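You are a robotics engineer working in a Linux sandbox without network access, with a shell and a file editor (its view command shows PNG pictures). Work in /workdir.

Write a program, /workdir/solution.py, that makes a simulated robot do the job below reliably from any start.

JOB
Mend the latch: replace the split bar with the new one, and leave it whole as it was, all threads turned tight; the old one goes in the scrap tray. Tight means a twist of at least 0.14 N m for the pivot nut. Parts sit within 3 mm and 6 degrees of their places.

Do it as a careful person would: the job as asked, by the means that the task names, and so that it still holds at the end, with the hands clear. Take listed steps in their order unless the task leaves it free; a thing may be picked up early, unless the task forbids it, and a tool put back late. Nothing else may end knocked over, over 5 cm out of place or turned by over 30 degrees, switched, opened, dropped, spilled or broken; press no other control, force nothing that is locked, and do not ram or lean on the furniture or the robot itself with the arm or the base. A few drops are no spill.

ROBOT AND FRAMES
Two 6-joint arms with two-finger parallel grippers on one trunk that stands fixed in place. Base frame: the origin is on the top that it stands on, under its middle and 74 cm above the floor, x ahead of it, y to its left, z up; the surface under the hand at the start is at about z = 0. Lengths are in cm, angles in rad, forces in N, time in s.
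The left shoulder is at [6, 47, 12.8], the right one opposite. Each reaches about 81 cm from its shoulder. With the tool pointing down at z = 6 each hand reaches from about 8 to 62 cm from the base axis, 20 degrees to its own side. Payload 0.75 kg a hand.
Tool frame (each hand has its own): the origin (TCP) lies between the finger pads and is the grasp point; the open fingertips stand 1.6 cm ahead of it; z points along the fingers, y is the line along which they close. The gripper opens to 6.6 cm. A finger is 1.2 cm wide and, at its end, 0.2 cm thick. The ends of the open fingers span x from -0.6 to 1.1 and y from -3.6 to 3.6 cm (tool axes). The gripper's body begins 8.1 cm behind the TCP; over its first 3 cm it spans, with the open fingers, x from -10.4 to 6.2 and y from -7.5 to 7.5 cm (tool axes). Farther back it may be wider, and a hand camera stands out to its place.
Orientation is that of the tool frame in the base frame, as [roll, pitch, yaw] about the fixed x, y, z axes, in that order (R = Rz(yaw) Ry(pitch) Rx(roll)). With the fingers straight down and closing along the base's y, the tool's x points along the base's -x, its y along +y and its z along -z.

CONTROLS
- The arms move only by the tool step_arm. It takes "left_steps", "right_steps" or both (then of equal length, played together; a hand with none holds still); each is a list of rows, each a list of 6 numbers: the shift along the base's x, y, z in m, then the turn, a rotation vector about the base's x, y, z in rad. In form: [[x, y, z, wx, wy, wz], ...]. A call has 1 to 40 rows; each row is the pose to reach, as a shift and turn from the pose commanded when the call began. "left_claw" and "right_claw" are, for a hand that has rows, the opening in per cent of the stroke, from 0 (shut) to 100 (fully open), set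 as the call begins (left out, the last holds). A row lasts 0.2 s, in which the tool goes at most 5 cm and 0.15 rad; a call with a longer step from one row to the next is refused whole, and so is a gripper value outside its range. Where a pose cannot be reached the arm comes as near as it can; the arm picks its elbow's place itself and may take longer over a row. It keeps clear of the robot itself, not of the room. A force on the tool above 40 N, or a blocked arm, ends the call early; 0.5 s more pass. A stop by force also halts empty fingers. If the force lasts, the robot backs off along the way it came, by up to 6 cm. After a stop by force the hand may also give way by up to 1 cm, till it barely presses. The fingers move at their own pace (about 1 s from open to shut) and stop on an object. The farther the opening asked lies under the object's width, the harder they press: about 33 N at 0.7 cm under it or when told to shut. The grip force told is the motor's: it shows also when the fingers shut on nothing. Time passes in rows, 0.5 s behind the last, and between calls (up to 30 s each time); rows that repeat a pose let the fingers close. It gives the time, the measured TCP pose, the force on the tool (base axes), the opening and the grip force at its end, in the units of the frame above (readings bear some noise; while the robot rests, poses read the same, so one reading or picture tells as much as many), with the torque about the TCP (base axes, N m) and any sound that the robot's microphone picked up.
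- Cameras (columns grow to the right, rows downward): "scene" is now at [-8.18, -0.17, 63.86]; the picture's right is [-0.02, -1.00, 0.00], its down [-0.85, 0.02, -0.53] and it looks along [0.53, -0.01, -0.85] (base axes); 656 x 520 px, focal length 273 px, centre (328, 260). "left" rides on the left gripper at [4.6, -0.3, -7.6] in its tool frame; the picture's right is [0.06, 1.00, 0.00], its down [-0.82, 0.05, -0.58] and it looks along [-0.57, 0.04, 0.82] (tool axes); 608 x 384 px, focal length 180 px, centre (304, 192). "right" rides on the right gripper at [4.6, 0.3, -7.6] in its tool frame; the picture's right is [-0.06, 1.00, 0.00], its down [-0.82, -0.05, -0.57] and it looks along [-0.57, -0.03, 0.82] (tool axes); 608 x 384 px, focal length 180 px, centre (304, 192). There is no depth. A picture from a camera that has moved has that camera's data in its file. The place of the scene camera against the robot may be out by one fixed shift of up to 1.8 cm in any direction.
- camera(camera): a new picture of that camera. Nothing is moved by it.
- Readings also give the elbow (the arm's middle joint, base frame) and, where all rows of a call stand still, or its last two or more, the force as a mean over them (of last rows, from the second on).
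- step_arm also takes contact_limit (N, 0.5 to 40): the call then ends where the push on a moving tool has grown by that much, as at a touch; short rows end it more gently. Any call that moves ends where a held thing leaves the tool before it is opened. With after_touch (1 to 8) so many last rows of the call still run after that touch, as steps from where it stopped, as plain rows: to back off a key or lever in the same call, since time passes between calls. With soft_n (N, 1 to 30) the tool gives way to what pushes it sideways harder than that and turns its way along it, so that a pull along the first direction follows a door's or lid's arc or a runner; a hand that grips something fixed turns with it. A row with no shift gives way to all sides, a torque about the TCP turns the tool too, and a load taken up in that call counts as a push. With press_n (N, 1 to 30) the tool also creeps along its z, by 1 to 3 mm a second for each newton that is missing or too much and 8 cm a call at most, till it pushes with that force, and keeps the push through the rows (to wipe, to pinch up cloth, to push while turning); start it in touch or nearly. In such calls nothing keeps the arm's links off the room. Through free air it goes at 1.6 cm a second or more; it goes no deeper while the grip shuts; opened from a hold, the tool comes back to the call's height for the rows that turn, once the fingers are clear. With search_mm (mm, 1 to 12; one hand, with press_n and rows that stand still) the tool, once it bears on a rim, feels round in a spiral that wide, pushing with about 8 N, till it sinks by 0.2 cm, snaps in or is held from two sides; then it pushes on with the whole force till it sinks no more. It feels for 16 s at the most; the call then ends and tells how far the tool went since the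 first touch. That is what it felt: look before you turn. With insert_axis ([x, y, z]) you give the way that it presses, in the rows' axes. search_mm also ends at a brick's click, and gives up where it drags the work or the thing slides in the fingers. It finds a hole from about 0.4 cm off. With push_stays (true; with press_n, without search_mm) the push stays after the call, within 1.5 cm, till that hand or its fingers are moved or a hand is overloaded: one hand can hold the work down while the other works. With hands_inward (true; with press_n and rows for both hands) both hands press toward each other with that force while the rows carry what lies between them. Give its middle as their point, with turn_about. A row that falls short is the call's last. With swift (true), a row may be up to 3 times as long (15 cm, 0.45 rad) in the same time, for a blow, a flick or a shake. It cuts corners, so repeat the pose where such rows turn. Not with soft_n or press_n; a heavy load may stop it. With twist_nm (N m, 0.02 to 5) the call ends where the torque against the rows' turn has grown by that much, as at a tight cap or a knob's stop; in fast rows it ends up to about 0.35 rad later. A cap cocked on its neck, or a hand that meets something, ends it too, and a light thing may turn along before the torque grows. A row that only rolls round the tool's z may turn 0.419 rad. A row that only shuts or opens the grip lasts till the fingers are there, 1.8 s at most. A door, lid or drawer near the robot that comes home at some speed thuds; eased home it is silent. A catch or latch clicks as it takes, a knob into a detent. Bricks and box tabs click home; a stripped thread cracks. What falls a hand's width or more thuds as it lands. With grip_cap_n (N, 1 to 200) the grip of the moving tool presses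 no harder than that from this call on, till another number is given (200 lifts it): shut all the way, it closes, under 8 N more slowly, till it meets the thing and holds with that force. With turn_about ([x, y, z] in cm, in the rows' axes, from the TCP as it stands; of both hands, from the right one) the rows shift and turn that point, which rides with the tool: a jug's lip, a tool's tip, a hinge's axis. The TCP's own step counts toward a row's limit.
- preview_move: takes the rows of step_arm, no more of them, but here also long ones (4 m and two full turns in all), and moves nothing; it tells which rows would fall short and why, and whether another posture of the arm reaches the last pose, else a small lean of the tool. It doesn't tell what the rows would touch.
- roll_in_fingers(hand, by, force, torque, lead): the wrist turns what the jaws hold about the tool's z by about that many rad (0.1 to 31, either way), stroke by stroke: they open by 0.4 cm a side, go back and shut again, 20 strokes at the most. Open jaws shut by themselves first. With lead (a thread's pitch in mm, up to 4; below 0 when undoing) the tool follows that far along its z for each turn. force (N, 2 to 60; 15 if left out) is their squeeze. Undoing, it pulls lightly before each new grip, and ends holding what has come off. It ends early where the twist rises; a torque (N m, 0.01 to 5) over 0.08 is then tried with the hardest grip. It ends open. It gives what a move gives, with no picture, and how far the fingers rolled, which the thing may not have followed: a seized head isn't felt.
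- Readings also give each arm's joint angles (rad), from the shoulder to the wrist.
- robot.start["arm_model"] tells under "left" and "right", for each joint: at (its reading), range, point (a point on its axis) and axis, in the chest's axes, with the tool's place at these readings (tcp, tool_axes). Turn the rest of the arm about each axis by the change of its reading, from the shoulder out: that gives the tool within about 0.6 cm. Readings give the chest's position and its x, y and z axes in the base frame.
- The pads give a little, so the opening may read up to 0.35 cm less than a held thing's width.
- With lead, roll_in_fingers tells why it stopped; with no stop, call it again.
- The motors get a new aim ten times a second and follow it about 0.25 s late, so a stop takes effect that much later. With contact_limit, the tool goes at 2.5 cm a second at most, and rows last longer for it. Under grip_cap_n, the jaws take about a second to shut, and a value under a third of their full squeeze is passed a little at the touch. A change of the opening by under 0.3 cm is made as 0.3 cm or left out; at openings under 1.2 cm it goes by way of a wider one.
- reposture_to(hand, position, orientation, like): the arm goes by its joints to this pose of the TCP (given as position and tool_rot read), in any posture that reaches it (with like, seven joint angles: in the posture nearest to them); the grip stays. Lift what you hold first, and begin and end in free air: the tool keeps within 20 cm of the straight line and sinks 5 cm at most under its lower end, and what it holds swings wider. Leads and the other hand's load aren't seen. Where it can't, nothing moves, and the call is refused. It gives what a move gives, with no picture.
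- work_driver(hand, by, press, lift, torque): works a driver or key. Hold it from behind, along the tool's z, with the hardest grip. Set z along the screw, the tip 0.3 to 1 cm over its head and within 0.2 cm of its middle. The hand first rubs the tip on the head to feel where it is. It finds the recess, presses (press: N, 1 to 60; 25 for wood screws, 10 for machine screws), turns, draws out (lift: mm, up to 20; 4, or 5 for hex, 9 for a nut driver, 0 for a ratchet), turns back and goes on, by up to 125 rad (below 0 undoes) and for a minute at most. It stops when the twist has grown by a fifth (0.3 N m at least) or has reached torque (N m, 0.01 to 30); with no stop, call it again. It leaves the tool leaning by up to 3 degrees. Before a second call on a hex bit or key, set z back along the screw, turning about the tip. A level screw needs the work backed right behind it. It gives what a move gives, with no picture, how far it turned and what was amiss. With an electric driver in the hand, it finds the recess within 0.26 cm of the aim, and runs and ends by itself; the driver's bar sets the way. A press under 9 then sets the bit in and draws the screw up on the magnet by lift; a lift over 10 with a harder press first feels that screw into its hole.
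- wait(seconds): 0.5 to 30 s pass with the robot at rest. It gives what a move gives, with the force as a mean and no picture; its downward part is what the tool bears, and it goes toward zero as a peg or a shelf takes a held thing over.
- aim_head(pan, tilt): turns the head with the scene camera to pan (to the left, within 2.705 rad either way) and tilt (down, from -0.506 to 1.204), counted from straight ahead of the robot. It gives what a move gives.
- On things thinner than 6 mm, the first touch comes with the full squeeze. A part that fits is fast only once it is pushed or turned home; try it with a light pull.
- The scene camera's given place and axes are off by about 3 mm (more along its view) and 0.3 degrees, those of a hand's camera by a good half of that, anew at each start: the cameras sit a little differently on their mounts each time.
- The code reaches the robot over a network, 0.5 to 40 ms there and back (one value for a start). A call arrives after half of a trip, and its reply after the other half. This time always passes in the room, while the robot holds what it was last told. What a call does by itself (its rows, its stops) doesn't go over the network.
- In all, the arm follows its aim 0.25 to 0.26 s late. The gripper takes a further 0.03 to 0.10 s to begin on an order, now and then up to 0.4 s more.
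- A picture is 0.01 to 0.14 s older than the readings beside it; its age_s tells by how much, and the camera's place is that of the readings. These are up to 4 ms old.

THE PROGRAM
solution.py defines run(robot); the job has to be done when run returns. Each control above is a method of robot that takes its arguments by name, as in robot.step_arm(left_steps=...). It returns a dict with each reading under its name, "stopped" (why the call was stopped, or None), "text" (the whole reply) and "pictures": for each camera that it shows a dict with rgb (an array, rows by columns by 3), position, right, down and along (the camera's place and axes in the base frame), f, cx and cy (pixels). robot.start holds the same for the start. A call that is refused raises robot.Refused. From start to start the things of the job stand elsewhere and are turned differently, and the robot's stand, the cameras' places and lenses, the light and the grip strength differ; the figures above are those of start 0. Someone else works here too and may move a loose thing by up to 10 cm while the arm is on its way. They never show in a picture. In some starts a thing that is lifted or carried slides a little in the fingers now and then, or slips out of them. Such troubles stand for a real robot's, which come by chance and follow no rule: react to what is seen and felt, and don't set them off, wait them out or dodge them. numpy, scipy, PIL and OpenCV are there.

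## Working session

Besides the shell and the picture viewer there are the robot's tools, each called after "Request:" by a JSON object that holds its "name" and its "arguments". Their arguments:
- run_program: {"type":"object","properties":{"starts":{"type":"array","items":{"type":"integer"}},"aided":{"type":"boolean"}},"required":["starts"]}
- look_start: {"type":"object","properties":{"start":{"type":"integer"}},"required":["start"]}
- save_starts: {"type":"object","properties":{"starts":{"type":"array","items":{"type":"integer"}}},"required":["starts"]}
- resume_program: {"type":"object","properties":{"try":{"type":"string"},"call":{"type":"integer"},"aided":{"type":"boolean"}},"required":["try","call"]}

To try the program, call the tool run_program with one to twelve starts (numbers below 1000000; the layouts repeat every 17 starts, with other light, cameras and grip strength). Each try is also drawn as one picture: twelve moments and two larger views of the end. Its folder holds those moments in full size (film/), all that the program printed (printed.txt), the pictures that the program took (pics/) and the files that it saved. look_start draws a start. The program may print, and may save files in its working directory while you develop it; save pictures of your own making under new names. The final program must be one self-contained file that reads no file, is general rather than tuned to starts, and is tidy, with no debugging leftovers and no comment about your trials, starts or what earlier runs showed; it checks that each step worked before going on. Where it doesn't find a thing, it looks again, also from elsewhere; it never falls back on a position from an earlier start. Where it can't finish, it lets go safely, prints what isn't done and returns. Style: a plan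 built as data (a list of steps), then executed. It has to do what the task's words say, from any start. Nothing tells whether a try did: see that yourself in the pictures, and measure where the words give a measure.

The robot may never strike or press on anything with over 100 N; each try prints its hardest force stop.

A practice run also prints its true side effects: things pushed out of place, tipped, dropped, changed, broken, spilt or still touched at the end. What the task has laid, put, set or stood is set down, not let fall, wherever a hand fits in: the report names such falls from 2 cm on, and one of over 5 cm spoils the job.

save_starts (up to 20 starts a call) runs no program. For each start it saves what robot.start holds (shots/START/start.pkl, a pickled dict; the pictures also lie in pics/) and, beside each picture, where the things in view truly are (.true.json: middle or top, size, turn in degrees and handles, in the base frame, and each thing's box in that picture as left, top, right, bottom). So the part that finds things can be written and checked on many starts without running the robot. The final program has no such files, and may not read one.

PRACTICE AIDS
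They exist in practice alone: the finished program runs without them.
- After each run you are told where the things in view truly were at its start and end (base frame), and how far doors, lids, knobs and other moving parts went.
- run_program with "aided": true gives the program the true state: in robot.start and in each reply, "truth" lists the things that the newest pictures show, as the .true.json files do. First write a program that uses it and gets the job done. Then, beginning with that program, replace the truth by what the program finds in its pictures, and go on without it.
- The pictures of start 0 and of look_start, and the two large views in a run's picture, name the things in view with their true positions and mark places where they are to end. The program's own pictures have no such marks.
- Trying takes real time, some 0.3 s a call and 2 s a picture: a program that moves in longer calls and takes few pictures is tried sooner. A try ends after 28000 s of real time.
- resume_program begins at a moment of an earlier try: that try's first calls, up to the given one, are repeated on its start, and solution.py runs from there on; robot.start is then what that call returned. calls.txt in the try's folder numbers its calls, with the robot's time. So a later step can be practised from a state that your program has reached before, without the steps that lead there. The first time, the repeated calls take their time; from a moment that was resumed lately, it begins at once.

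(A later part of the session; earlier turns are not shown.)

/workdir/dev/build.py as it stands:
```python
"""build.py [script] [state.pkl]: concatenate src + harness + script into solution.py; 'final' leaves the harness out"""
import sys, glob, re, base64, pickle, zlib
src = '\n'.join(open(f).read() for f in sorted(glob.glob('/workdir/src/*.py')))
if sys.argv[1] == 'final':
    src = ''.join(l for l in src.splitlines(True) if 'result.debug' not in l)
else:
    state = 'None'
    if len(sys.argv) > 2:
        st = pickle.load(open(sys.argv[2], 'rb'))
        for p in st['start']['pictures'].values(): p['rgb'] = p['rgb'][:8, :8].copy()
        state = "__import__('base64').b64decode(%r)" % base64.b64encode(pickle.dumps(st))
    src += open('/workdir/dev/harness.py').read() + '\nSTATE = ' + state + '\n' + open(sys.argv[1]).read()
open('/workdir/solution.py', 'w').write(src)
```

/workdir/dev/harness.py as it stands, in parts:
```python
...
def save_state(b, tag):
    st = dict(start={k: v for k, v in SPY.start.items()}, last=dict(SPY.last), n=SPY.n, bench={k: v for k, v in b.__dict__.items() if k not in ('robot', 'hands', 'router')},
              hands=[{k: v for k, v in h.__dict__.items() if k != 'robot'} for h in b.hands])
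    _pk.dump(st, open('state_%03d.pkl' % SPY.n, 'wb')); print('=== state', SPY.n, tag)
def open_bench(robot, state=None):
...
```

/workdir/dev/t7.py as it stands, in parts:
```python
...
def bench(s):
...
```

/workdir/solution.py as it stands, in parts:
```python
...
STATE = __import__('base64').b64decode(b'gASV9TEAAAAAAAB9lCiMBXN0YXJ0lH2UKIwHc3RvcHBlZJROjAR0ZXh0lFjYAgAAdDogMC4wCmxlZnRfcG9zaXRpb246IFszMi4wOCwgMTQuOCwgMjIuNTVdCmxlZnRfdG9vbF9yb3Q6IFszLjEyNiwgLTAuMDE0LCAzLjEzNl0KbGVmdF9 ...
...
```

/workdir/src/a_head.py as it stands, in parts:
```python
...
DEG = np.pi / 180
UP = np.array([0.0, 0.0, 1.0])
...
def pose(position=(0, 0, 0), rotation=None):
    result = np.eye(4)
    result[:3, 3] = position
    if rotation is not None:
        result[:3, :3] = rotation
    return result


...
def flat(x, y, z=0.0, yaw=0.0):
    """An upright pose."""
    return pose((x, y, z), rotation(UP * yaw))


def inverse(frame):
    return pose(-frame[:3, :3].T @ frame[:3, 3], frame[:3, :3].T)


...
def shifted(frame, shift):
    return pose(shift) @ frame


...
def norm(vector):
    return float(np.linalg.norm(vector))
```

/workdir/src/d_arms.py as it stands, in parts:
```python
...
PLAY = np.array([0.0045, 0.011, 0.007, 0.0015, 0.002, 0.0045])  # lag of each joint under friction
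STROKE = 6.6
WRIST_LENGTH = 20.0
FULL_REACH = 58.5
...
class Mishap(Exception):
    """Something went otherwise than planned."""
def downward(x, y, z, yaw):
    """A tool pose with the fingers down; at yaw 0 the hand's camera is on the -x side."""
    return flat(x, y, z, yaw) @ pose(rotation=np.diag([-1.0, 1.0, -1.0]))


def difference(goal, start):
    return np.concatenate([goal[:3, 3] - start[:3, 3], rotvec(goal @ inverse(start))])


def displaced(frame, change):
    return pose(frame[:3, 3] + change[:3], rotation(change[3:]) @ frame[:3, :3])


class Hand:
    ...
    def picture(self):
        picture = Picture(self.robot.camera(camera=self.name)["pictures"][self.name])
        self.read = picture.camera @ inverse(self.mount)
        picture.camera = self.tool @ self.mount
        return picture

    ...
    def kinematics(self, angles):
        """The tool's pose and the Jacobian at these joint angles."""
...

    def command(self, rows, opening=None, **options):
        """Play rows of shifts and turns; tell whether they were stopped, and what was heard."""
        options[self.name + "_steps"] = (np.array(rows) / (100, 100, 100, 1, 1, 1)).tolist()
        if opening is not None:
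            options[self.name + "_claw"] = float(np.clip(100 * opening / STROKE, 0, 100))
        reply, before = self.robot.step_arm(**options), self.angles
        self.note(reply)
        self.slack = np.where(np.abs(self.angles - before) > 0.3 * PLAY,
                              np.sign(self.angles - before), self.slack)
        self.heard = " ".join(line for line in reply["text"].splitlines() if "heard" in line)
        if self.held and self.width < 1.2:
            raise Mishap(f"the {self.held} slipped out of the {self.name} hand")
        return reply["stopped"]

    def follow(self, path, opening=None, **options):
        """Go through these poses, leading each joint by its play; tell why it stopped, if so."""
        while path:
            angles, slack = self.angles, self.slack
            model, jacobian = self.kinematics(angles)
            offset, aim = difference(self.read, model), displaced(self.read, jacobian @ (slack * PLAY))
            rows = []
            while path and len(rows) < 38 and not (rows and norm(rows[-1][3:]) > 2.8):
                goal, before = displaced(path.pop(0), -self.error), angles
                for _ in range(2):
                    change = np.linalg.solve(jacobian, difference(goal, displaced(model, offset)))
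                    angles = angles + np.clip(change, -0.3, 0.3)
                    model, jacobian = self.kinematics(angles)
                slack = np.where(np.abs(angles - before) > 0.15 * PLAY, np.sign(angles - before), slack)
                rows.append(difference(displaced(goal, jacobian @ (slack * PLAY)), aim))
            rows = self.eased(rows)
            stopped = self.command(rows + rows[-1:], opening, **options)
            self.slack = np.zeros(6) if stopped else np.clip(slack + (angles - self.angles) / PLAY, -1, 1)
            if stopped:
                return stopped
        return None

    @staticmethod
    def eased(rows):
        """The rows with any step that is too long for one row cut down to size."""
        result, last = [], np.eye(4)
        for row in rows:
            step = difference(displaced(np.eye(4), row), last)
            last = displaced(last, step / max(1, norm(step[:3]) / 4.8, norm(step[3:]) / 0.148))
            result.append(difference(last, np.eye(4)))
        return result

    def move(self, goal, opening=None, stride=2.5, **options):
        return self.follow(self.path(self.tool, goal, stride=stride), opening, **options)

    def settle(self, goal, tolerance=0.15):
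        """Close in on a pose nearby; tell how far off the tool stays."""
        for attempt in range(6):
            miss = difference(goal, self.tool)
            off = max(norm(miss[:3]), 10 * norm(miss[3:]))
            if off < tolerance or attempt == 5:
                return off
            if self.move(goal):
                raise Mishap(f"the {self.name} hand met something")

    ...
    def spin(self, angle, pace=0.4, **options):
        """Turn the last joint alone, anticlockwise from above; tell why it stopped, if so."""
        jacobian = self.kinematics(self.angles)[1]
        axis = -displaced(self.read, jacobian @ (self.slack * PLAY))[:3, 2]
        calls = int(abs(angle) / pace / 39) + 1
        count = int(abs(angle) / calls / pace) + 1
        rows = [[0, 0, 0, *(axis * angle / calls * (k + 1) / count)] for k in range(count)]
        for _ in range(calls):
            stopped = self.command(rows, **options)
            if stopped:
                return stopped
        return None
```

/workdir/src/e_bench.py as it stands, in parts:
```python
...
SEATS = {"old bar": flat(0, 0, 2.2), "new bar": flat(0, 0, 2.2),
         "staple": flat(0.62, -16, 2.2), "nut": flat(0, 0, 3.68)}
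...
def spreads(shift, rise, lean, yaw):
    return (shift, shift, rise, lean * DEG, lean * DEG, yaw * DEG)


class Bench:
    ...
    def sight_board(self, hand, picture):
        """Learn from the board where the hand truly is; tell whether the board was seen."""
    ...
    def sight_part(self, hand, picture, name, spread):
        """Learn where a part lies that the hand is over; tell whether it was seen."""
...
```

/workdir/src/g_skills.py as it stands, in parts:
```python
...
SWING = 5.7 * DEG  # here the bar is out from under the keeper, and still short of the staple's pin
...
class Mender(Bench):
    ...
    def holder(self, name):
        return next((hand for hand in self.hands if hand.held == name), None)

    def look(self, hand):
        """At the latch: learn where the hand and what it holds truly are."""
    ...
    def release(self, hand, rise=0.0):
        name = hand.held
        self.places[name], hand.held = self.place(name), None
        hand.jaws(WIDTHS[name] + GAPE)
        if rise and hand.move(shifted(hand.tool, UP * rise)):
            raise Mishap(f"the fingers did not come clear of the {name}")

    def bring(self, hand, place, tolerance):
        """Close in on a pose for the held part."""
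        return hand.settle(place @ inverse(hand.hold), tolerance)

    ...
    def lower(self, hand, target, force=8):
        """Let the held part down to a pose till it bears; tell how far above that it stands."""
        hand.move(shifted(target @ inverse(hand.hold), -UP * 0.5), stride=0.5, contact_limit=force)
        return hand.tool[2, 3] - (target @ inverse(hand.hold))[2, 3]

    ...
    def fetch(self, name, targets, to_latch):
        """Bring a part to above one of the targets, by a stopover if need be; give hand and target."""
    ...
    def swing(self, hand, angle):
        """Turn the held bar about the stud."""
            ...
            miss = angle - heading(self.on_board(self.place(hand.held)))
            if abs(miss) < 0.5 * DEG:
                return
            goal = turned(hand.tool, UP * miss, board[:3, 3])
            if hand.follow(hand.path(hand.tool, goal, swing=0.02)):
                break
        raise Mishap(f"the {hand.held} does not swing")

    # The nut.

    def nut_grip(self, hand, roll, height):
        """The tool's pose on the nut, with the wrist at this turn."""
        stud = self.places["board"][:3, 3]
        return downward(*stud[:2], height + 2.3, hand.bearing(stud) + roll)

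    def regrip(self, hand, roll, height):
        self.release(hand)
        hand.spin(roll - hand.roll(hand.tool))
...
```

```bash
cd /workdir; cut -c1-250 runs/012_start1/printed.txt | sed -e 's/latch //' | head -150
```

```text
#75 l t131 20x[  5.89 -18.96   0.98   0.01  -0.07  -1.99] {'left_claw': 59.09090909090909} p [38.41, 1.38, 10.68] r [-3.119, -0.017, -3.112] F [-8.5, 11.5, -2.5] T [-0.06, -0.02, 0.08] w 3.89 
#76 camera left new bar[14.8, 13.3, 2.0] y68.0 t0 staple[38.3, 2.0, 3.6] y-90.0 t0 nut[32.4, 21.0, 3.5] y-51.0 t0 split bar[37.7, 6.0, 4.2] y-90.0 t0
     fit1 board sup 0.98 ext 275 at [36.51 16.73  0.03] yaw -0.3 tilt 0.5 change [-0.24 -0.38  0.08] [-0.21  0.41 -0.14]
#77 l t132 2x[-0.57 -0.3  -1.77 -0.02 -0.04 -0.  ]  p [37.91, 0.95, 7.75] r [-3.114, 0.003, -3.129] F [7.9, -12.3, -0.4] T [-0.02, 0.06, -0.02] w 3.89 
#78 l t133 2x[-0.07  0.2   1.16 -0.01 -0.01  0.01]  p [37.82, 1.19, 8.88] r [-3.105, 0.023, -3.122] F [8.6, -12.1, 0.4] T [0.03, 0.06, -0.03] w 3.89 
#79 camera left new bar[14.8, 13.3, 2.0] y68.0 t0 staple[38.3, 2.0, 3.6] y-90.0 t0 nut[32.4, 21.0, 3.5] y-51.0 t0 split bar[37.7, 6.0, 4.2] y-90.0 t0
     fit2 board sup 0.93 ext 234 at [36.78 17.11  0.04] yaw -0.2 tilt 0.0 change [-0.02 -0.03  0.05] [-0.03  0.01 -0.06]
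#80 l t136 3x[-0.15  0.08 -4.74  0.02  0.02  0.  ] {'contact_limit': 20} p [37.58, 1.31, 5.69] r [-3.098, 0.019, -3.121] F [1.1, -1.3, 1.7] T [0.09, 0.0, -0.03] w 3.89 
#81 l t137 2x[ 0.57  0.03 -0.23  0.01 -0.    0.01]  p [37.65, 1.27, 5.3] r [-3.107, 0.016, -3.121] F [-7.4, 9.6, 1.3] T [-0.11, 0.01, -0.08] w 3.89 
#82 l t138 2x[ 0.15 -0.18  0.16 -0.01  0.    0.  ]  p [37.82, 1.05, 5.29] r [-3.11, 0.014, -3.121] F [-6.2, 9.8, -0.4] T [-0.09, 0.01, -0.02] w 3.89 
#83 l t139 1x[0. 0. 0. 0. 0. 0.] {'left_claw': 0.0} p [38.04, 1.34, 5.29] r [-3.113, 0.01, -3.115] F [-0.4, 0.2, 5.7] T [0.15, 0.11, -0.03] w 2.29 ['heard: pop']
#84 l t141 7x[ 0.22 -0.31  4.49 -0.02 -0.02 -0.  ]  p [38.22, 0.92, 8.27] r [-3.103, 0.016, -3.11] F [-0.6, 1.6, -3.9] T [-0.02, -0.07, 0.0] w 2.29 
#85 camera left new bar[14.8, 13.3, 2.0] y68.0 t0 staple[38.6, 1.5, 6.5] y-90.0 t1 nut[32.4, 21.0, 3.5] y-51.0 t0 split bar[37.8, 6.1, 4.2] y-90.0 t0
     fit3 board sup 0.94 ext 185 at [36.79 17.17  0.01] yaw -0.1 tilt 0.2 change [ 0.04  0.01 -0.03] [0.13 0.16 0.08]
     fit4 staple sup 0.96 ext 94 at [37.62  0.7   5.19] yaw 0.4 tilt 0.7 change [-0.15 -0.32  0.03] [ 0.06  1.18 -0.13]
#86 l t145 15x[-6.51 -1.2   0.29  0.02 -0.07 -1.59]  p [32.12, -0.34, 8.94] r [-3.101, 0.038, 1.591] F [3.8, -7.9, -0.7] T [-0.06, -0.03, 0.11] w 2.29 
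#87 camera left new bar[14.8, 13.3, 2.0] y68.0 t0 staple[32.5, 0.4, 7.3] y180.0 t2 nut[32.4, 21.0, 3.5] y-51.0 t0 split bar[37.8, 6.1, 4.2] y-90.0 t0
     fit5 board sup 0.94 ext 102 at [36.43 17.33 -0.03] yaw 0.0 tilt 0.6 change [-0.21  0.19  0.05] [-0.11  0.57  0.19]
     fit6 staple sup 0.94 ext 84 at [31.4  -0.53  5.86] yaw -90.7 tilt 2.6 change [ 0.01 -0.01 -0.  ] [-0.1  -0.25  0.3 ]
#88 l t147 2x[-0.2   0.73 -0.65 -0.01 -0.04  0.01]  p [31.89, 0.29, 8.42] r [3.14, 0.045, 1.588] F [5.9, -10.8, -0.4] T [0.06, 0.07, -0.05] w 2.29 
#89 l t150 9x[ 0.    0.11 -5.16  0.02  0.01  0.01] {'contact_limit': 8} p [31.91, 0.36, 5.27] r [3.131, 0.058, 1.593] F [1.9, -2.1, 1.4] T [0.14, 0.14, -0.05] w 2.29 ["stopped in row 9 (left hand): the force on the tool changed by as much as was aske
#90 l t151 1x[0. 0. 0. 0. 0. 0.] {'left_claw': 59.09090909090909} p [31.85, 0.36, 5.28] r [3.135, 0.06, 1.595] F [-1.9, 2.2, -0.8] T [-0.06, -0.05, 0.06] w 3.89 
#91 l t152 3x[ 0.14 -0.14  5.8  -0.01 -0.01  0.  ]  p [31.97, 0.33, 9.91] r [3.135, 0.049, 1.592] F [0.2, -0.3, -3.1] T [-0.08, 0.0, -0.05] w 3.89 
#92 camera left new bar[14.8, 13.3, 2.0] y68.0 t0 staple[32.4, 1.0, 3.6] y180.0 t0 nut[32.4, 21.0, 3.5] y-51.0 t0 split bar[37.8, 6.1, 4.2] y-90.0 t0
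     fit7 board sup 0.93 ext 165 at [36.82 17.13 -0.03] yaw -0.3 tilt 0.3 change [-0.05  0.03  0.  ] [-0.17 -0.21 -0.18]
     fit8 staple sup 0.87 ext 90 at [31.43  0.13  2.64] yaw -90.3 tilt 1.5 change [0.1  0.14 0.51] [ 0.03 -0.89  0.25]
=== state 92 staple aside
#93 l t155 8x[ 5.03 13.4  -1.01  0.03  0.01 -0.  ] {'left_claw': 65.15151515151516} p [37.06, 13.36, 10.6] r [3.131, 0.056, 1.602] F [1.9, -1.4, 2.1] T [0.06, 0.01, 0.05] w 4.29 
#94 camera left new bar[14.8, 13.3, 2.0] y68.0 t0 staple[32.4, 1.0, 3.6] y180.0 t0 nut[32.4, 21.0, 3.5] y-51.0 t0 split bar[37.8, 6.1, 4.2] y-90.0 t0
     fit9 board sup 0.97 ext 172 at [37.02 17.26 -0.05] yaw -0.1 tilt 0.4 change [ 0.17  0.09 -0.06] [ 0.15 -0.39  0.08]
#95 l t157 3x[-0.08  0.15 -3.11  0.02 -0.   -0.  ]  p [37.13, 13.55, 7.78] r [3.124, 0.044, 1.597] F [-0.2, 1.2, 2.5] T [0.04, 0.1, -0.06] w 4.29 
#96 l t158 2x[ 0.3  -0.36  0.1  -0.   -0.   -0.01]  p [37.16, 13.54, 7.42] r [3.131, 0.036, 1.597] F [-5.6, 5.6, -0.2] T [-0.02, -0.03, 0.07] w 4.29 
#97 camera left new bar[14.8, 13.3, 2.0] y68.0 t0 staple[32.4, 1.0, 3.6] y180.0 t0 nut[32.4, 21.0, 3.5] y-51.0 t0 split bar[37.8, 6.1, 4.2] y-90.0 t0
     fit10 board sup 0.98 ext 180 at [36.76 17.16 -0.01] yaw -0.1 tilt 0.1 change [-0.04  0.01 -0.01] [ 0.02 -0.13  0.02]
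#98 l t160 3x[-0.37  0.36 -3.91  0.01  0.    0.01] {'contact_limit': 20} p [37.0, 13.75, 4.14] r [3.122, 0.037, 1.594] F [1.0, 0.2, 2.8] T [0.03, 0.07, 0.01] w 4.29 
#99 l t161 2x[ 0.19 -0.35 -0.05 -0.    0.    0.  ]  p [36.97, 13.76, 3.9] r [3.127, 0.029, 1.597] F [-7.3, 8.9, 4.3] T [-0.04, -0.09, -0.02] w 4.25 
#100 l t162 2x[ 0.19 -0.31  0.11 -0.01 -0.   -0.01]  p [37.11, 13.59, 3.88] r [3.125, 0.033, 1.597] F [-6.6, 7.4, 3.8] T [0.04, -0.03, 0.1] w 4.25 
#101 l t163 1x[0. 0. 0. 0. 0. 0.] {'left_claw': 0.0} p [37.32, 13.45, 3.91] r [3.124, 0.04, 1.595] F [-3.9, 6.2, 2.4] T [-0.16, -0.18, 0.03] w 2.7 
#102 camera left new bar[14.8, 13.3, 2.0] y68.0 t0 staple[32.4, 1.0, 3.6] y180.0 t0 nut[32.4, 21.0, 3.5] y-51.0 t0 split bar[37.6, 6.1, 4.2] y-90.0 t0
     fit11 board sup 0.95 ext 152 at [36.77 17.16 -0.  ] yaw -0.2 tilt 0.0 change [-0.02  0.02 -0.  ] [-0.02  0.01  0.01]
     fit12 old bar sup 0.82 ext 82 at [36.65  5.21  2.14] yaw -0.2 tilt 0.1 change [ 0.2  -0.32  0.07] [ 0.03  0.18 -0.06]
#103 l t166 6x[ 0.35  0.1  -0.    0.    0.01  0.11]  p [37.69, 13.43, 3.89] r [3.121, 0.04, 1.688] F [-2.2, 4.9, 1.8] T [0.08, 0.03, -0.19] w 2.7 
#104 camera left new bar[14.8, 13.3, 2.0] y68.0 t0 staple[32.4, 1.0, 3.6] y180.0 t0 nut[32.4, 21.0, 3.5] y-51.0 t0 split bar[38.7, 6.1, 4.2] y-85.0 t0
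     fit13 board sup 0.95 ext 126 at [36.81 17.09  0.01] yaw -0.2 tilt 0.0 change [ 0.02 -0.06  0.01] [-0.01  0.03 -0.02]
     fit14 old bar sup 0.82 ext 86 at [37.75  5.22  2.15] yaw 5.1 tilt 0.4 change [0. 0. 0.] [-0.02 -0.16  0.11]
#105 l t168 10x[ 0.08 -0.08  5.88 -0.02 -0.02 -0.  ]  p [37.57, 13.49, 8.29] r [3.133, 0.03, 1.698] F [1.8, -0.8, -4.4] T [0.05, -0.07, -0.04] w 2.7 
#106 camera left new bar[14.8, 13.3, 2.0] y68.0 t0 staple[32.4, 1.0, 3.6] y180.0 t0 nut[32.4, 21.0, 3.5] y-51.0 t0 split bar[38.7, 6.1, 8.5] y-84.0 t1
     fit15 board sup 0.99 ext 121 at [36.81 17.15  0.01] yaw -0.2 tilt 0.1 change [0.04 0.   0.01] [ 0.01  0.1  -0.01]
     fit16 old bar sup 0.95 ext 100 at [37.65  5.3   6.45] yaw 5.7 tilt 0.7 change [-0.01 -0.01 -0.01] [ 0.05  0.12 -0.1 ]
#107 l t172 13x[-14.79  -5.73   0.02   0.01  -0.02  -0.46]  p [23.18, 7.3, 9.03] r [3.117, 0.038, 1.243] F [3.1, -6.7, -1.5] T [0.12, 0.06, 0.07] w 2.7 
#108 l t173 3x[ 0.44  0.45 -5.18  0.02  0.    0.02]  p [23.33, 7.43, 4.7] r [3.11, 0.032, 1.244] F [0.2, -1.3, 1.9] T [0.13, 0.03, -0.03] w 2.7 
#109 l t176 9x[ 0.04  0.16 -4.01  0.    0.01  0.  ] {'contact_limit': 8} p [23.34, 7.56, 1.68] r [3.115, 0.035, 1.251] F [-0.6, 1.2, -0.4] T [-0.27, 0.08, 0.01] w 2.7 ["stopped in row 9 (left hand): the force on the tool changed by as much as was ask
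#110 l t177 1x[0. 0. 0. 0. 0. 0.] {'left_claw': 65.15151515151516} p [23.33, 7.61, 1.69] r [3.117, 0.033, 1.251] F [-1.8, 4.3, -0.3] T [-0.08, -0.01, -0.03] w 4.29 
#111 l t178 4x[ 0.12 -0.27  5.67 -0.02 -0.01  0.  ]  p [23.34, 7.55, 6.43] r [3.117, 0.03, 1.25] F [0.6, 0.1, -3.0] T [-0.03, -0.08, -0.07] w 4.29 
#112 camera left new bar[14.8, 13.3, 2.0] y68.0 t0 staple[32.4, 1.0, 3.6] y180.0 t0 nut[32.4, 21.0, 3.5] y-51.0 t0 split bar[21.2, 0.8, 2.0] y-110.0 t0
     fit17 board sup 0.84 ext 95 at [36.43 17.11 -0.1 ] yaw -0.2 tilt 0.7 change [-0.28  0.    0.12] [-0.28  0.68 -0.01]
     fit18 old bar sup 0.97 ext 107 at [20.26 -0.13 -0.21] yaw -19.9 tilt 0.3 change [ 0.36 -0.07 -0.1 ] [ 0.29 -0.18 -0.12]
#113 l t183 22x[ 0.71 29.15 18.48 -0.03  0.1   1.92]  p [24.12, 35.97, 25.85] r [-3.129, 0.016, -3.119] F [0.2, -0.2, -3.6] T [0.02, -0.04, -0.07] w 4.29 
#114 r t187 14x[ -4.24  34.91 -18.76  -0.02   0.01   1.23] {'right_claw': 65.15151515151516} p [19.81, -1.21, 6.78] r [3.134, -0.01, -1.911] F [0.0, 1.1, 1.1] T [-0.07, -0.04, -0.08] w 4.29 
#115 camera right new bar[14.8, 13.3, 2.0] y68.0 t0 staple[32.4, 1.0, 3.6] y180.0 t0 nut[32.4, 21.0, 3.5] y-51.0 t0 split bar[21.2, 0.8, 2.0] y-110.0 t0
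     fit19 board sup 0.85 ext 137 at [37.48 18.   -0.1 ] yaw 3.2 tilt 3.5 change [1.55 0.23 0.26] [-2.85 -1.96  3.34]
     fit20 old bar sup 0.92 ext 90 at [20.15 -0.24 -0.09] yaw -20.1 tilt 0.5 change [-0.07 -0.14  0.12] [ 0.21  0.06 -0.19]
#116 r t188 2x[ 2.11  0.14 -1.78 -0.04 -0.05  0.05]  p [21.61, -1.3, 4.66] r [-3.092, -0.051, -1.86] F [-2.9, -6.1, 0.6] T [0.09, 0.02, -0.05] w 4.29 
#117 r t189 2x[-0.52  0.03  0.64  0.02 -0.   -0.  ]  p [21.54, -1.39, 4.5] r [-3.092, -0.051, -1.859] F [2.8, 9.1, -1.2] T [-0.07, -0.03, 0.08] w 4.29 
#118 r t190 2x[-0.07  0.65  1.29  0.03 -0.01 -0.01]  p [21.37, -1.08, 5.34] r [-3.096, -0.026, -1.869] F [1.8, 2.7, -2.7] T [-0.11, 0.0, 0.08] w 4.29 
#119 camera right new bar[14.8, 13.3, 2.0] y68.0 t0 staple[32.4, 1.0, 3.6] y180.0 t0 nut[32.4, 21.0, 3.5] y-51.0 t0 split bar[21.2, 0.8, 2.0] y-110.0 t0
     fit21 board sup 0.71 ext 130 at [36.79 17.15 -0.02] yaw -0.2 tilt 0.1 change [-0.    0.01 -0.01] [-0.09 -0.08 -0.  ]
     fit22 old bar sup 0.92 ext 95 at [20.14 -0.22 -0.07] yaw -20.2 tilt 0.5 change [-0.02  0.    0.02] [-0.06 -0.03 -0.12]
#120 r t194 3x[-0.05 -0.48 -4.8  -0.04  0.    0.  ] {'contact_limit': 20} p [21.18, -1.12, 2.24] r [-3.091, -0.019, -1.871] F [0.5, 1.7, 1.6] T [-0.08, -0.02, -0.05] w 4.29 
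#121 r t194 2x[ 0.42 -0.   -0.26 -0.01  0.    0.  ]  p [21.08, -1.41, 1.59] r [-3.091, -0.04, -1.871] F [-2.1, -6.9, 0.3] T [0.1, -0.01, -0.08] w 4.29 
#122 r t195 2x[ 0.27  0.37  0.39  0.01 -0.    0.  ]  p [21.34, -1.04, 1.94] r [-3.091, -0.035, -1.862] F [-1.7, -6.1, -0.1] T [-0.01, 0.05, -0.05] w 4.29 
#123 r t197 1x[0. 0. 0. 0. 0. 0.] {'right_claw': 0.0} p [21.37, -0.98, 1.96] r [-3.091, -0.031, -1.86] F [-1.9, -2.4, 3.3] T [-0.25, 0.09, -0.07] w 2.7 
#124 r t200 13x[-0.01  0.16  7.93  0.02 -0.    0.  ]  p [21.54, -0.83, 8.54] r [-3.086, -0.042, -1.863] F [-0.7, 1.4, -5.2] T [0.09, -0.02, -0.04] w 2.7 
#125 camera right new bar[14.8, 13.3, 2.0] y68.0 t0 staple[32.4, 1.0, 3.6] y180.0 t0 nut[32.4, 21.0, 3.5] y-51.0 t0 split bar[21.3, 0.9, 8.6] y-109.0 t1
     fit23 board sup 0.89 ext 209 at [36.99 17.07  0.01] yaw -0.5 tilt 0.2 change [ 0.12 -0.01 -0.03] [ 0.15  0.04 -0.3 ]
     fit24 old bar sup 0.89 ext 86 at [20.22 -0.    6.5 ] yaw -19.6 tilt 0.6 change [-0.11 -0.1   0.04] [ 0.3  -0.07 -0.01]
#126 r t204 17x[ 14.7  -21.87   0.41   0.06  -0.05  -1.24]  p [36.3, -22.38, 9.85] r [-3.086, 0.054, -3.084] F [3.7, 5.0, -1.5] T [-0.06, 0.03, 0.07] w 2.7 
=== state 126 over tray
#127 camera right new bar[14.8, 13.3, 2.0] y68.0 t0 staple[32.4, 1.0, 3.6] y180.0 t0 nut[32.4, 21.0, 3.5] y-51.0 t0 split bar[37.2, -21.9, 10.0] y180.0 t3
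     fit25 old bar sup 0.96 ext 96 at [ 35.6  -22.6    7.91] yaw -89.8 tilt 1.4 change [ 0.06  0.02 -0.04] [-0.21  0.06 -0.06]
     fit26 tray sup 0.80 ext 79 at [ 34.79 -22.77   0.09] yaw -89.8 tilt 1.7 change [-0.09 -0.87  0.17] [-1.63 -0.6   0.33]
#128 r t206 3x[-0.78 -0.23 -4.73 -0.01  0.06 -0.  ]  p [35.46, -22.7, 6.22] r [-3.095, 0.015, -3.096] F [0.4, 0.6, 1.5] T [-0.09, 0.02, -0.05] w 2.7 
#129 r t207 2x[-0.03  0.47 -0.64 -0.01  0.01  0.02]  p [35.29, -22.74, 5.15] r [-3.079, -0.011, -3.093] F [-3.6, -3.5, -1.0] T [-0.09, 0.03, -0.05] w 2.7 
#130 r t208 2x[ 0.36  0.29  1.04  0.02 -0.03  0.01]  p [35.69, -22.44, 5.44] r [-3.088, 0.002, -3.084] F [-0.8, -0.5, -4.1] T [0.03, 0.04, -0.09] w 2.7 
#131 r t211 9x[-0.59 -0.49 -4.93 -0.02  0.02 -0.01] {'contact_limit': 8} p [35.56, -22.42, 2.34] r [-3.086, 0.002, -3.084] F [1.9, 1.9, 2.3] T [-0.12, 0.26, -0.02] w 2.7 ["stopped in row 9 (right hand): the force on the tool changed by as much as was
#132 r t212 1x[0. 0. 0. 0. 0. 0.] {'right_claw': 65.15151515151516} p [35.62, -22.5, 2.36] r [-3.082, 0.003, -3.082] F [0.9, -0.8, 0.5] T [0.09, -0.04, 0.05] w 4.29 
#133 r t213 4x[ 0.16  0.21  5.6   0.01 -0.01  0.  ]  p [35.57, -22.51, 7.12] r [-3.081, 0.002, -3.088] F [-0.5, -0.3, -3.4] T [0.02, -0.12, -0.01] w 4.29 
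#134 camera right new bar[14.8, 13.3, 2.0] y68.0 t0 staple[32.4, 1.0, 3.6] y180.0 t0 nut[32.4, 21.0, 3.5] y-51.0 t0 split bar[36.6, -22.0, 2.4] y180.0 t0
     fit27 board sup 0.80 ext 101 at [35.72 17.4  -0.04] yaw 0.4 tilt 1.6 change [-0.51  0.2  -0.17] [0.29 1.61 0.52]
     fit28 old bar sup 0.97 ext 99 at [ 35.35 -22.98   0.68] yaw -90.5 tilt 0.8 change [0.35 0.53 0.38] [ 1.73 -0.35 -0.88]
=== state 134 scrapped
#135 r t216 10x[-10.78 -13.55  17.29   0.01   0.01   0.  ]  p [25.51, -35.31, 25.28] r [-3.108, 0.009, -3.077] F [2.1, 3.0, 2.1] T [-0.01, -0.09, -0.05] w 4.29 
#136 l t220 14x[-12.05 -27.77 -18.54  -0.02   0.04   1.19] {'left_claw': 65.15151515151516} p [12.41, 8.27, 8.07] r [-3.122, -0.005, -1.925] F [1.1, -2.2, 1.6] T [0.07, -0.03, -0.05] w 4.29 
#137 camera left new bar[14.8, 13.3, 2.0] y68.0 t0 staple[32.4, 1.0, 3.6] y180.0 t0 nut[32.4, 21.0, 3.5] y-51.0 t0 split bar[36.6, -22.0, 2.4] y180.0 t0
     fit29 board sup 0.79 ext 38 at [36.5  16.88 -0.49] yaw -0.3 tilt 1.1 change [-0.18 -0.1  -0.02] [-0.69  0.85 -0.14]
     fit30 new bar sup 0.93 ext 95 at [13.81 12.    0.24] yaw 158.3 tilt 1.0 change [-0.17  0.49  0.22] [ 0.8  -0.59  0.4 ]
#138 l t221 2x[ 0.19 -0.5  -2.89 -0.03  0.03  0.01]  p [12.36, 7.68, 5.02] r [-3.133, -0.042, -1.916] F [0.2, -0.3, 1.7] T [0.07, -0.01, 0.03] w 4.29 
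#139 l t222 2x[-0.5  -0.57  1.21 -0.03  0.   -0.02]  p [12.1, 7.75, 5.01] r [3.141, -0.038, -1.925] F [-0.1, -0.2, -4.0] T [-0.05, -0.06, 0.07] w 4.29 
#140 l t223 2x[ 0.1  -0.17  0.75 -0.02 -0.01  0.01]  p [12.06, 7.56, 5.72] r [-3.131, -0.056, -1.927] F [1.2, -1.2, -3.6] T [0.06, -0.01, -0.1] w 4.29 
#141 camera left new bar[14.8, 13.3, 2.0] y68.0 t0 staple[32.4, 1.0, 3.6] y180.0 t0 nut[32.4, 21.0, 3.5] y-51.0 t0 split bar[36.6, -22.0, 2.4] y180.0 t0
     fit31 board sup 0.64 ext 14 at [36.66 17.13 -0.28] yaw -0.2 tilt 0.5 change [-0.08 -0.   -0.07] [ 0.    0.47 -0.02]
     fit32 new bar sup 0.93 ext 104 at [13.9  12.11  0.06] yaw 158.3 tilt 0.8 change [-0.04 -0.14 -0.17] [-0.46 -0.16  0.01]
#142 l t226 3x[ 0.51  0.82 -4.89  0.04  0.    0.  ] {'contact_limit': 20} p [12.29, 7.7, 2.01] r [-3.134, -0.056, -1.925] F [-0.8, -1.2, 2.9] T [0.1, -0.04, 0.06] w 4.29 
#143 l t227 1x[0. 0. 0. 0. 0. 0.] {'left_claw': 0.0} p [12.37, 7.81, 1.89] r [-3.133, -0.049, -1.922] F [-0.2, 1.5, 2.7] T [-0.1, -0.05, 0.0] w 2.7 
#144 l t230 13x[ 0.08 -0.47  8.   -0.03 -0.01  0.  ]  p [12.38, 7.76, 8.4] r [-3.133, -0.051, -1.925] F [0.6, 0.2, -4.3] T [-0.06, 0.07, -0.06] w 2.7 
#145 camera left new bar[15.0, 13.3, 8.5] y68.0 t0 staple[32.4, 1.0, 3.6] y180.0 t0 nut[32.4, 21.0, 3.5] y-51.0 t0 split bar[36.6, -22.0, 2.4] y180.0 t0
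     fit33 board sup 0.80 ext 41 at [36.53 16.97 -0.29] yaw -0.3 tilt 0.9 change [-0.17 -0.02  0.12] [-0.57  0.74 -0.15]
     fit34 new bar sup 0.96 ext 93 at [14.21 12.22  6.35] yaw 158.4 tilt 0.8 change [-0.27 -0.29  0.32] [ 0.25 -0.86 -0.29]
#146 l t236 24x[25.71  3.09 -0.26  0.01 -0.12 -2.67]  p [38.11, 10.96, 8.84] r [-3.112, -0.024, 1.689] F [-5.7, 6.5, -1.7] T [0.03, -0.03, 0.04] w 2.7 
#147 camera left new bar[39.0, 6.3, 8.7] y-84.0 t4 staple[32.4, 1.0, 3.6] y180.0 t0 nut[32.4, 21.0, 3.5] y-51.0 t0 split bar[36.6, -22.0, 2.4] y180.0 t0
     fit35 board sup 0.99 ext 118 at [37.14 17.17 -0.18] yaw -0.2 tilt 0.6 change [ 0.26 -0.01 -0.2 ] [ 0.25 -0.6   0.02]
     fit36 new bar sup 0.92 ext 87 at [37.82  5.52  6.68] yaw 5.6 tilt 4.1 change [-0.01 -0.02  0.  ] [ 0.3   0.38 -0.03]
=== state 147 over stud
```

View /workdir/runs/012_start1/film.png

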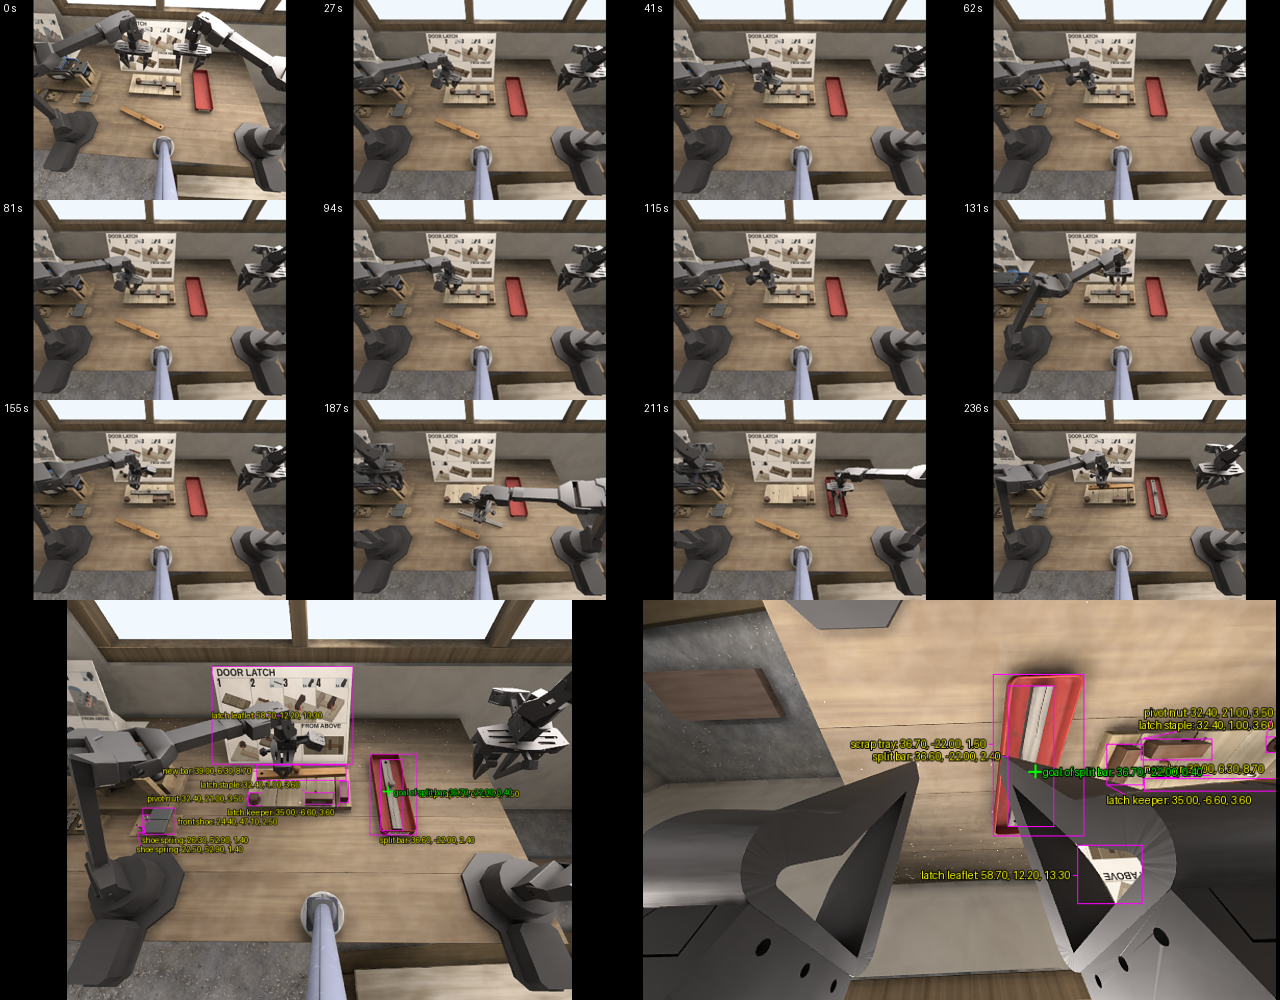

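```bash
cd /workdir && cat > dev/t8.py <<'E'
exec(open('/workdir/dev/t7.py').read().split("if __name__")[0])
np.set_printoptions(precision=3)
for s in range(0,17,2):
    b=bench(s)
    for h in b.hands:
        J=h.kinematics(h.angles)[1]
        d=difference(downward(*h.read[:3,3],0),h.read)
        print(s,h.name,h.read[:3,3],d[3:],'on pitch axis %.3f'%(d[3:]@J[3:,4]), J[3:,1]@J[3:,4], J[3:,2]@J[3:,4])
E
python3 dev/t8.py
```

```text
0 left [32.26 14.3  22.52] [-0.017 -0.016  0.004] on pitch axis -0.023 1.0000195843988813 1.0000195843988813
0 right [ 31.74 -15.27  22.56] [ 0.016 -0.014 -0.007] on pitch axis -0.021 1.0000447707037994 1.0000447707037996
2 left [30.92 17.28 26.19] [-0.016 -0.012  0.004] on pitch axis -0.020 0.999993052373601 0.999993052373601
2 right [ 32.81 -12.64  22.51] [ 0.016 -0.015 -0.011] on pitch axis -0.022 0.9999976187218776 0.9999976187218776
4 left [36.58 20.13 22.51] [-0.016 -0.016  0.004] on pitch axis -0.022 1.00001541000244 1.00001541000244
4 right [27.59 -8.09 28.  ] [ 0.02  -0.013 -0.011] on pitch axis -0.023 0.9999465448490527 0.9999465448490527
6 left [39.62 47.18 29.1 ] [-0.002 -0.021 -0.001] on pitch axis -0.021 1.0000210078277758 1.0000210078277756
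6 right [ 32.22 -45.02  29.8 ] [ 0.002 -0.015 -0.002] on pitch axis -0.015 0.9999879321462648 0.9999879321462648
8 left [39.39 46.86 20.17] [-0.001 -0.021  0.   ] on pitch axis -0.021 1.0000203734991073 1.0000203734991076
8 right [ 33.95 -37.13  31.72] [ 0.007 -0.014  0.001] on pitch axis -0.015 1.0000020328394685 1.0000020328394685
10 left [28.76  0.72 22.38] [-0.022 -0.01   0.007] on pitch axis -0.024 1.000024400377589 1.0000244003775893
10 right [ 39.02 -35.61  22.7 ] [ 0.006 -0.016 -0.004] on pitch axis -0.017 0.9999858947859127 0.9999858947859127
12 left [34.11  9.07 22.45] [-0.02  -0.014  0.006] on pitch axis -0.024 1.0000538745626775 1.0000538745626775
12 right [ 35.99 -21.22  22.6 ] [ 0.014 -0.015 -0.005] on pitch axis -0.020 0.9999415560809377 0.9999415560809377
14 left [32.79 13.23 27.37] [-0.016 -0.012  0.004] on pitch axis -0.020 1.0000242730948599 1.0000242730948599
14 right [ 33.31 -11.35  24.79] [ 0.018 -0.014 -0.011] on pitch axis -0.023 0.9999742472398289 0.9999742472398288
16 left [39.55 46.85 25.08] [-0.002 -0.021  0.002] on pitch axis -0.021 1.000026038084275 1.0000260380842747
16 right [ 33.61 -42.83  25.82] [ 0.002 -0.016 -0.001] on pitch axis -0.016 1.0000310399254677 1.0000310399254677
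```

```bash
cd /workdir && python3 - <<'E'
s=open('src/d_arms.py').read()
s=s.replace('''STROKE = 6.6
''','''SAG = -0.021  # the tool's pitch lags its command by this much under gravity
STROKE = 6.6
''')
s=s.replace('''    def command(self, rows''','''    @staticmethod
    def aim(tool, jacobian, slack):
        """The command under which the arm rests at this pose."""
        return displaced(tool, jacobian @ (slack * PLAY) + (0, 0, 0, *SAG * jacobian[3:, 4]))

    def command(self, rows''')
s=s.replace("offset, aim = difference(self.read, model), displaced(self.read, jacobian @ (slack * PLAY))","offset, aim = difference(self.read, model), self.aim(self.read, jacobian, slack)")
s=s.replace("rows.append(difference(displaced(goal, jacobian @ (slack * PLAY)), aim))","rows.append(difference(self.aim(goal, jacobian, slack), aim))")
s=s.replace('''        jacobian = self.kinematics(self.angles)[1]
        axis = -displaced(self.read, jacobian @ (self.slack * PLAY))[:3, 2]
''','''        axis = -self.aim(self.read, self.kinematics(self.angles)[1], self.slack)[:3, 2]
''')
s=s.replace("off = max(norm(miss[:3]), 10 * norm(miss[3:]))","off = max(norm(miss[:3] * (1, 1, 0.6)), 8 * norm(miss[3:]))")
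open('src/d_arms.py','w').write(s)
s=open('src/g_skills.py').read()
s=s.replace('''    # The nut.
''','''    def insert(self, hand, seat, rim):
        """Lower the held part over its stud or pins, whose tops stand `rim` above its seat."""
        for _ in range(5):
            for height, tolerance in ((0.9, 0.2), (0.3, 0.07)):
                self.look(hand)
                self.bring(hand, shifted(seat, UP * (rim + height)), tolerance)
            self.look(hand)
            if self.lower(hand, seat, 10) < rim - 0.45:
                return
            hand.move(shifted(seat, UP * (rim + 0.9)) @ inverse(hand.hold))
        raise Mishap(f"the {hand.held} does not go on")

    # The nut.
''')
open('src/g_skills.py','w').write(s)
E
cat > dev/x4.py <<'E'
def run(robot):
    b = open_bench(robot, STATE)
    board = b.places['board']
    h = b.holder('new bar')
    b.insert(h, board @ flat(0, 0, 2.2, SWING), 2.5)
    b.look(h)
    save_state(b, 'bar on')
    b.swing(h, 0.8 * DEG)
    b.release(h, 5)
    p = h.picture(); b.sight_board(h, p); b.sight_part(h, p, 'new bar', spreads(.2, .3, 1, 1))
    b.fitted.add('new bar')
    save_state(b, 'bar in')
    h, t = b.fetch('staple', [board @ SEATS['staple'] @ flat(0, 0, 0, a) for a in (0, np.pi)], True)
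    save_state(b, 'staple over')
    b.insert(h, t, 1.3)
    b.look(h)
    save_state(b, 'staple on')
    for k in range(4):
        h.command([[0, 0, -.3, 0, 0, 0]] * 3)
        b.look(h)
        if h.force[2] > 25: break
    h.command([[0, 0, .6, 0, 0, 0]] * 2)
    b.release(h, 5)
    p = h.picture(); b.sight_board(h, p); b.sight_part(h, p, 'staple', spreads(.2, .3, 1, 1))
    save_state(b, 'staple in')
E
python3 dev/build.py dev/x4.py runs/012_start1/state_147.pkl
```

```text
(no output)
```

Request:
{"name": "resume_program", "arguments": {"try": "012_start1", "call": 147, "aided": true}}

```text
start 1: the program ran to its end; ended at 297 s after 56 calls; force stops 0; side effects: none; picture: runs/013_start1/film.png
truly, at the start (base frame, cm): new bar middle [14.8, 13.3, 2.0], turned 68.0 degrees; latch staple middle [38.3, 2.0, 3.6], turned -90.0 degrees; latch keeper middle [35.0, -6.6, 3.6], turned -90.0 degrees; pivot nut middle [37.7, 18.0, 4.9], turned -90.0 degrees; split bar middle [37.7, 6.0, 4.2], turned -90.0 degrees; latch scrap top [36.7, -22.0, 0.4], turned -90.0 degrees; scrap tray middle [36.7, -22.0, 1.5], turned -90.0 degrees; latch leaflet middle [58.7, 12.2, 13.3], turned -90.0 degrees; front shoe middle [24.4, 47.1, 2.5], turned -90.0 degrees; shoe spring middle [26.3, 52.9, 1.4], turned -90.0 degrees; shoe spring middle [22.5, 52.9, 1.4], turned -90.0 degrees
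truly, at the end (base frame, cm): new bar middle [37.9, 5.9, 4.9], turned -89.0 degrees; latch staple middle [38.3, 2.0, 3.9], turned -90.0 degrees; latch keeper middle [35.0, -6.6, 3.6], turned -90.0 degrees; pivot nut middle [32.4, 21.0, 3.5], turned -51.0 degrees; split bar middle [36.6, -22.0, 2.4], turned 180.0 degrees; latch scrap top [36.7, -22.0, 0.4], turned -90.0 degrees; latch leaflet middle [58.7, 12.2, 13.3], turned -90.0 degrees; scrap tray middle [36.7, -22.0, 1.5], turned -90.0 degrees
0.14  0.06]
#194 l t290 3x[ 0.   0.  -0.3  0.   0.   0. ]  p [37.68, 1.34, 6.18] r [-3.105, 0.073, -3.122] F [1.0, -2.3, 6.0] T [0.27, 0.13, 0.13] w 2.29 
#195 camera left new bar[37.9, 5.8, 4.9] y-89.0 t3 staple[38.3, 2.0, 3.9] y-90.0 t1 nut[32.4, 21.0, 3.5] y-51.0 t0 split bar[36.6, -22.0, 2.4] y180.0 t0
     fit35 board sup 0.83 ext 144 at [36.78 17.14  0.01] yaw -0.2 tilt 0.0 change [-0.01 -0.    0.  ] [ 0.02 -0.02  0.  ]
     fit36 staple sup 0.71 ext 68 at [37.54  1.19  2.89] yaw -1.0 tilt 3.5 change [-0.    0.   -0.05] [0.11 0.71 0.17]
#196 l t291 3x[ 0.   0.  -0.3  0.   0.   0. ]  p [37.69, 1.34, 6.17] r [-3.105, 0.075, -3.122] F [1.7, -3.7, 9.4] T [0.4, 0.26, 0.08] w 2.29 
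#197 camera left new bar[37.9, 5.8, 4.9] y-89.0 t3 staple[38.3, 2.0, 3.9] y-90.0 t1 nut[32.4, 21.0, 3.5] y-51.0 t0 split bar[36.6, -22.0, 2.4] y180.0 t0
     fit37 board sup 0.84 ext 144 at [36.78 17.14 -0.  ] yaw -0.1 tilt 0.1 change [ 0.01 -0.01 -0.01] [0.04 0.05 0.03]
     fit38 staple sup 0.71 ext 68 at [37.55  1.19  2.88] yaw -1.0 tilt 3.6 change [-0.    0.    0.01] [ 0.15  0.03 -0.03]
#198 l t293 3x[ 0.   0.  -0.3  0.   0.   0. ]  p [37.69, 1.36, 6.17] r [-3.096, 0.079, -3.122] F [2.0, -3.1, 12.3] T [0.45, 0.27, 0.11] w 2.29 
#199 camera left new bar[37.9, 5.8, 4.9] y-89.0 t3 staple[38.3, 2.0, 3.9] y-90.0 t1 nut[32.4, 21.0, 3.5] y-51.0 t0 split bar[36.6, -22.0, 2.4] y180.0 t0
     fit39 board sup 0.85 ext 144 at [36.78 17.17  0.  ] yaw -0.2 tilt 0.1 change [-0.02  0.03  0.03] [-0.08 -0.03 -0.04]
     fit40 staple sup 0.71 ext 67 at [37.54  1.18  2.86] yaw -0.9 tilt 3.4 change [-0.01  0.    0.  ] [ 0.    0.65 -0.04]
#200 l t294 2x[0.  0.  0.6 0.  0.  0. ]  p [37.68, 1.37, 6.19] r [-3.098, 0.079, -3.123] F [-5.4, 8.1, 1.9] T [-0.04, -0.04, 0.02] w 2.29 
#201 l t295 1x[0. 0. 0. 0. 0. 0.] {'left_claw': 59.09090909090909} p [37.58, 1.48, 5.97] r [-3.108, 0.071, -3.122] F [-6.3, 9.4, -1.0] T [-0.09, 0.03, 0.01] w 3.89 
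#202 l t296 4x[ 0.04 -0.05  6.22 -0.02 -0.01 -0.  ]  p [37.62, 1.34, 10.71] r [-3.11, 0.068, -3.124] F [-1.3, -0.7, -3.4] T [-0.02, -0.09, 0.09] w 3.89 
#203 camera left new bar[37.9, 5.9, 4.9] y-89.0 t3 staple[38.3, 2.0, 3.9] y-90.0 t3 nut[32.4, 21.0, 3.5] y-51.0 t0 split bar[36.6, -22.0, 2.4] y180.0 t0
     fit41 board sup 0.96 ext 251 at [36.82 17.14 -0.13] yaw -0.5 tilt 0.7 change [-0.04  0.12  0.05] [-0.67  0.02 -0.3 ]
     fit42 staple sup 0.78 ext 74 at [37.6   0.98  2.29] yaw 0.1 tilt 2.7 change [ 0.02 -0.11 -0.56] [0.09 0.66 1.  ]
=== state 203 staple in
```

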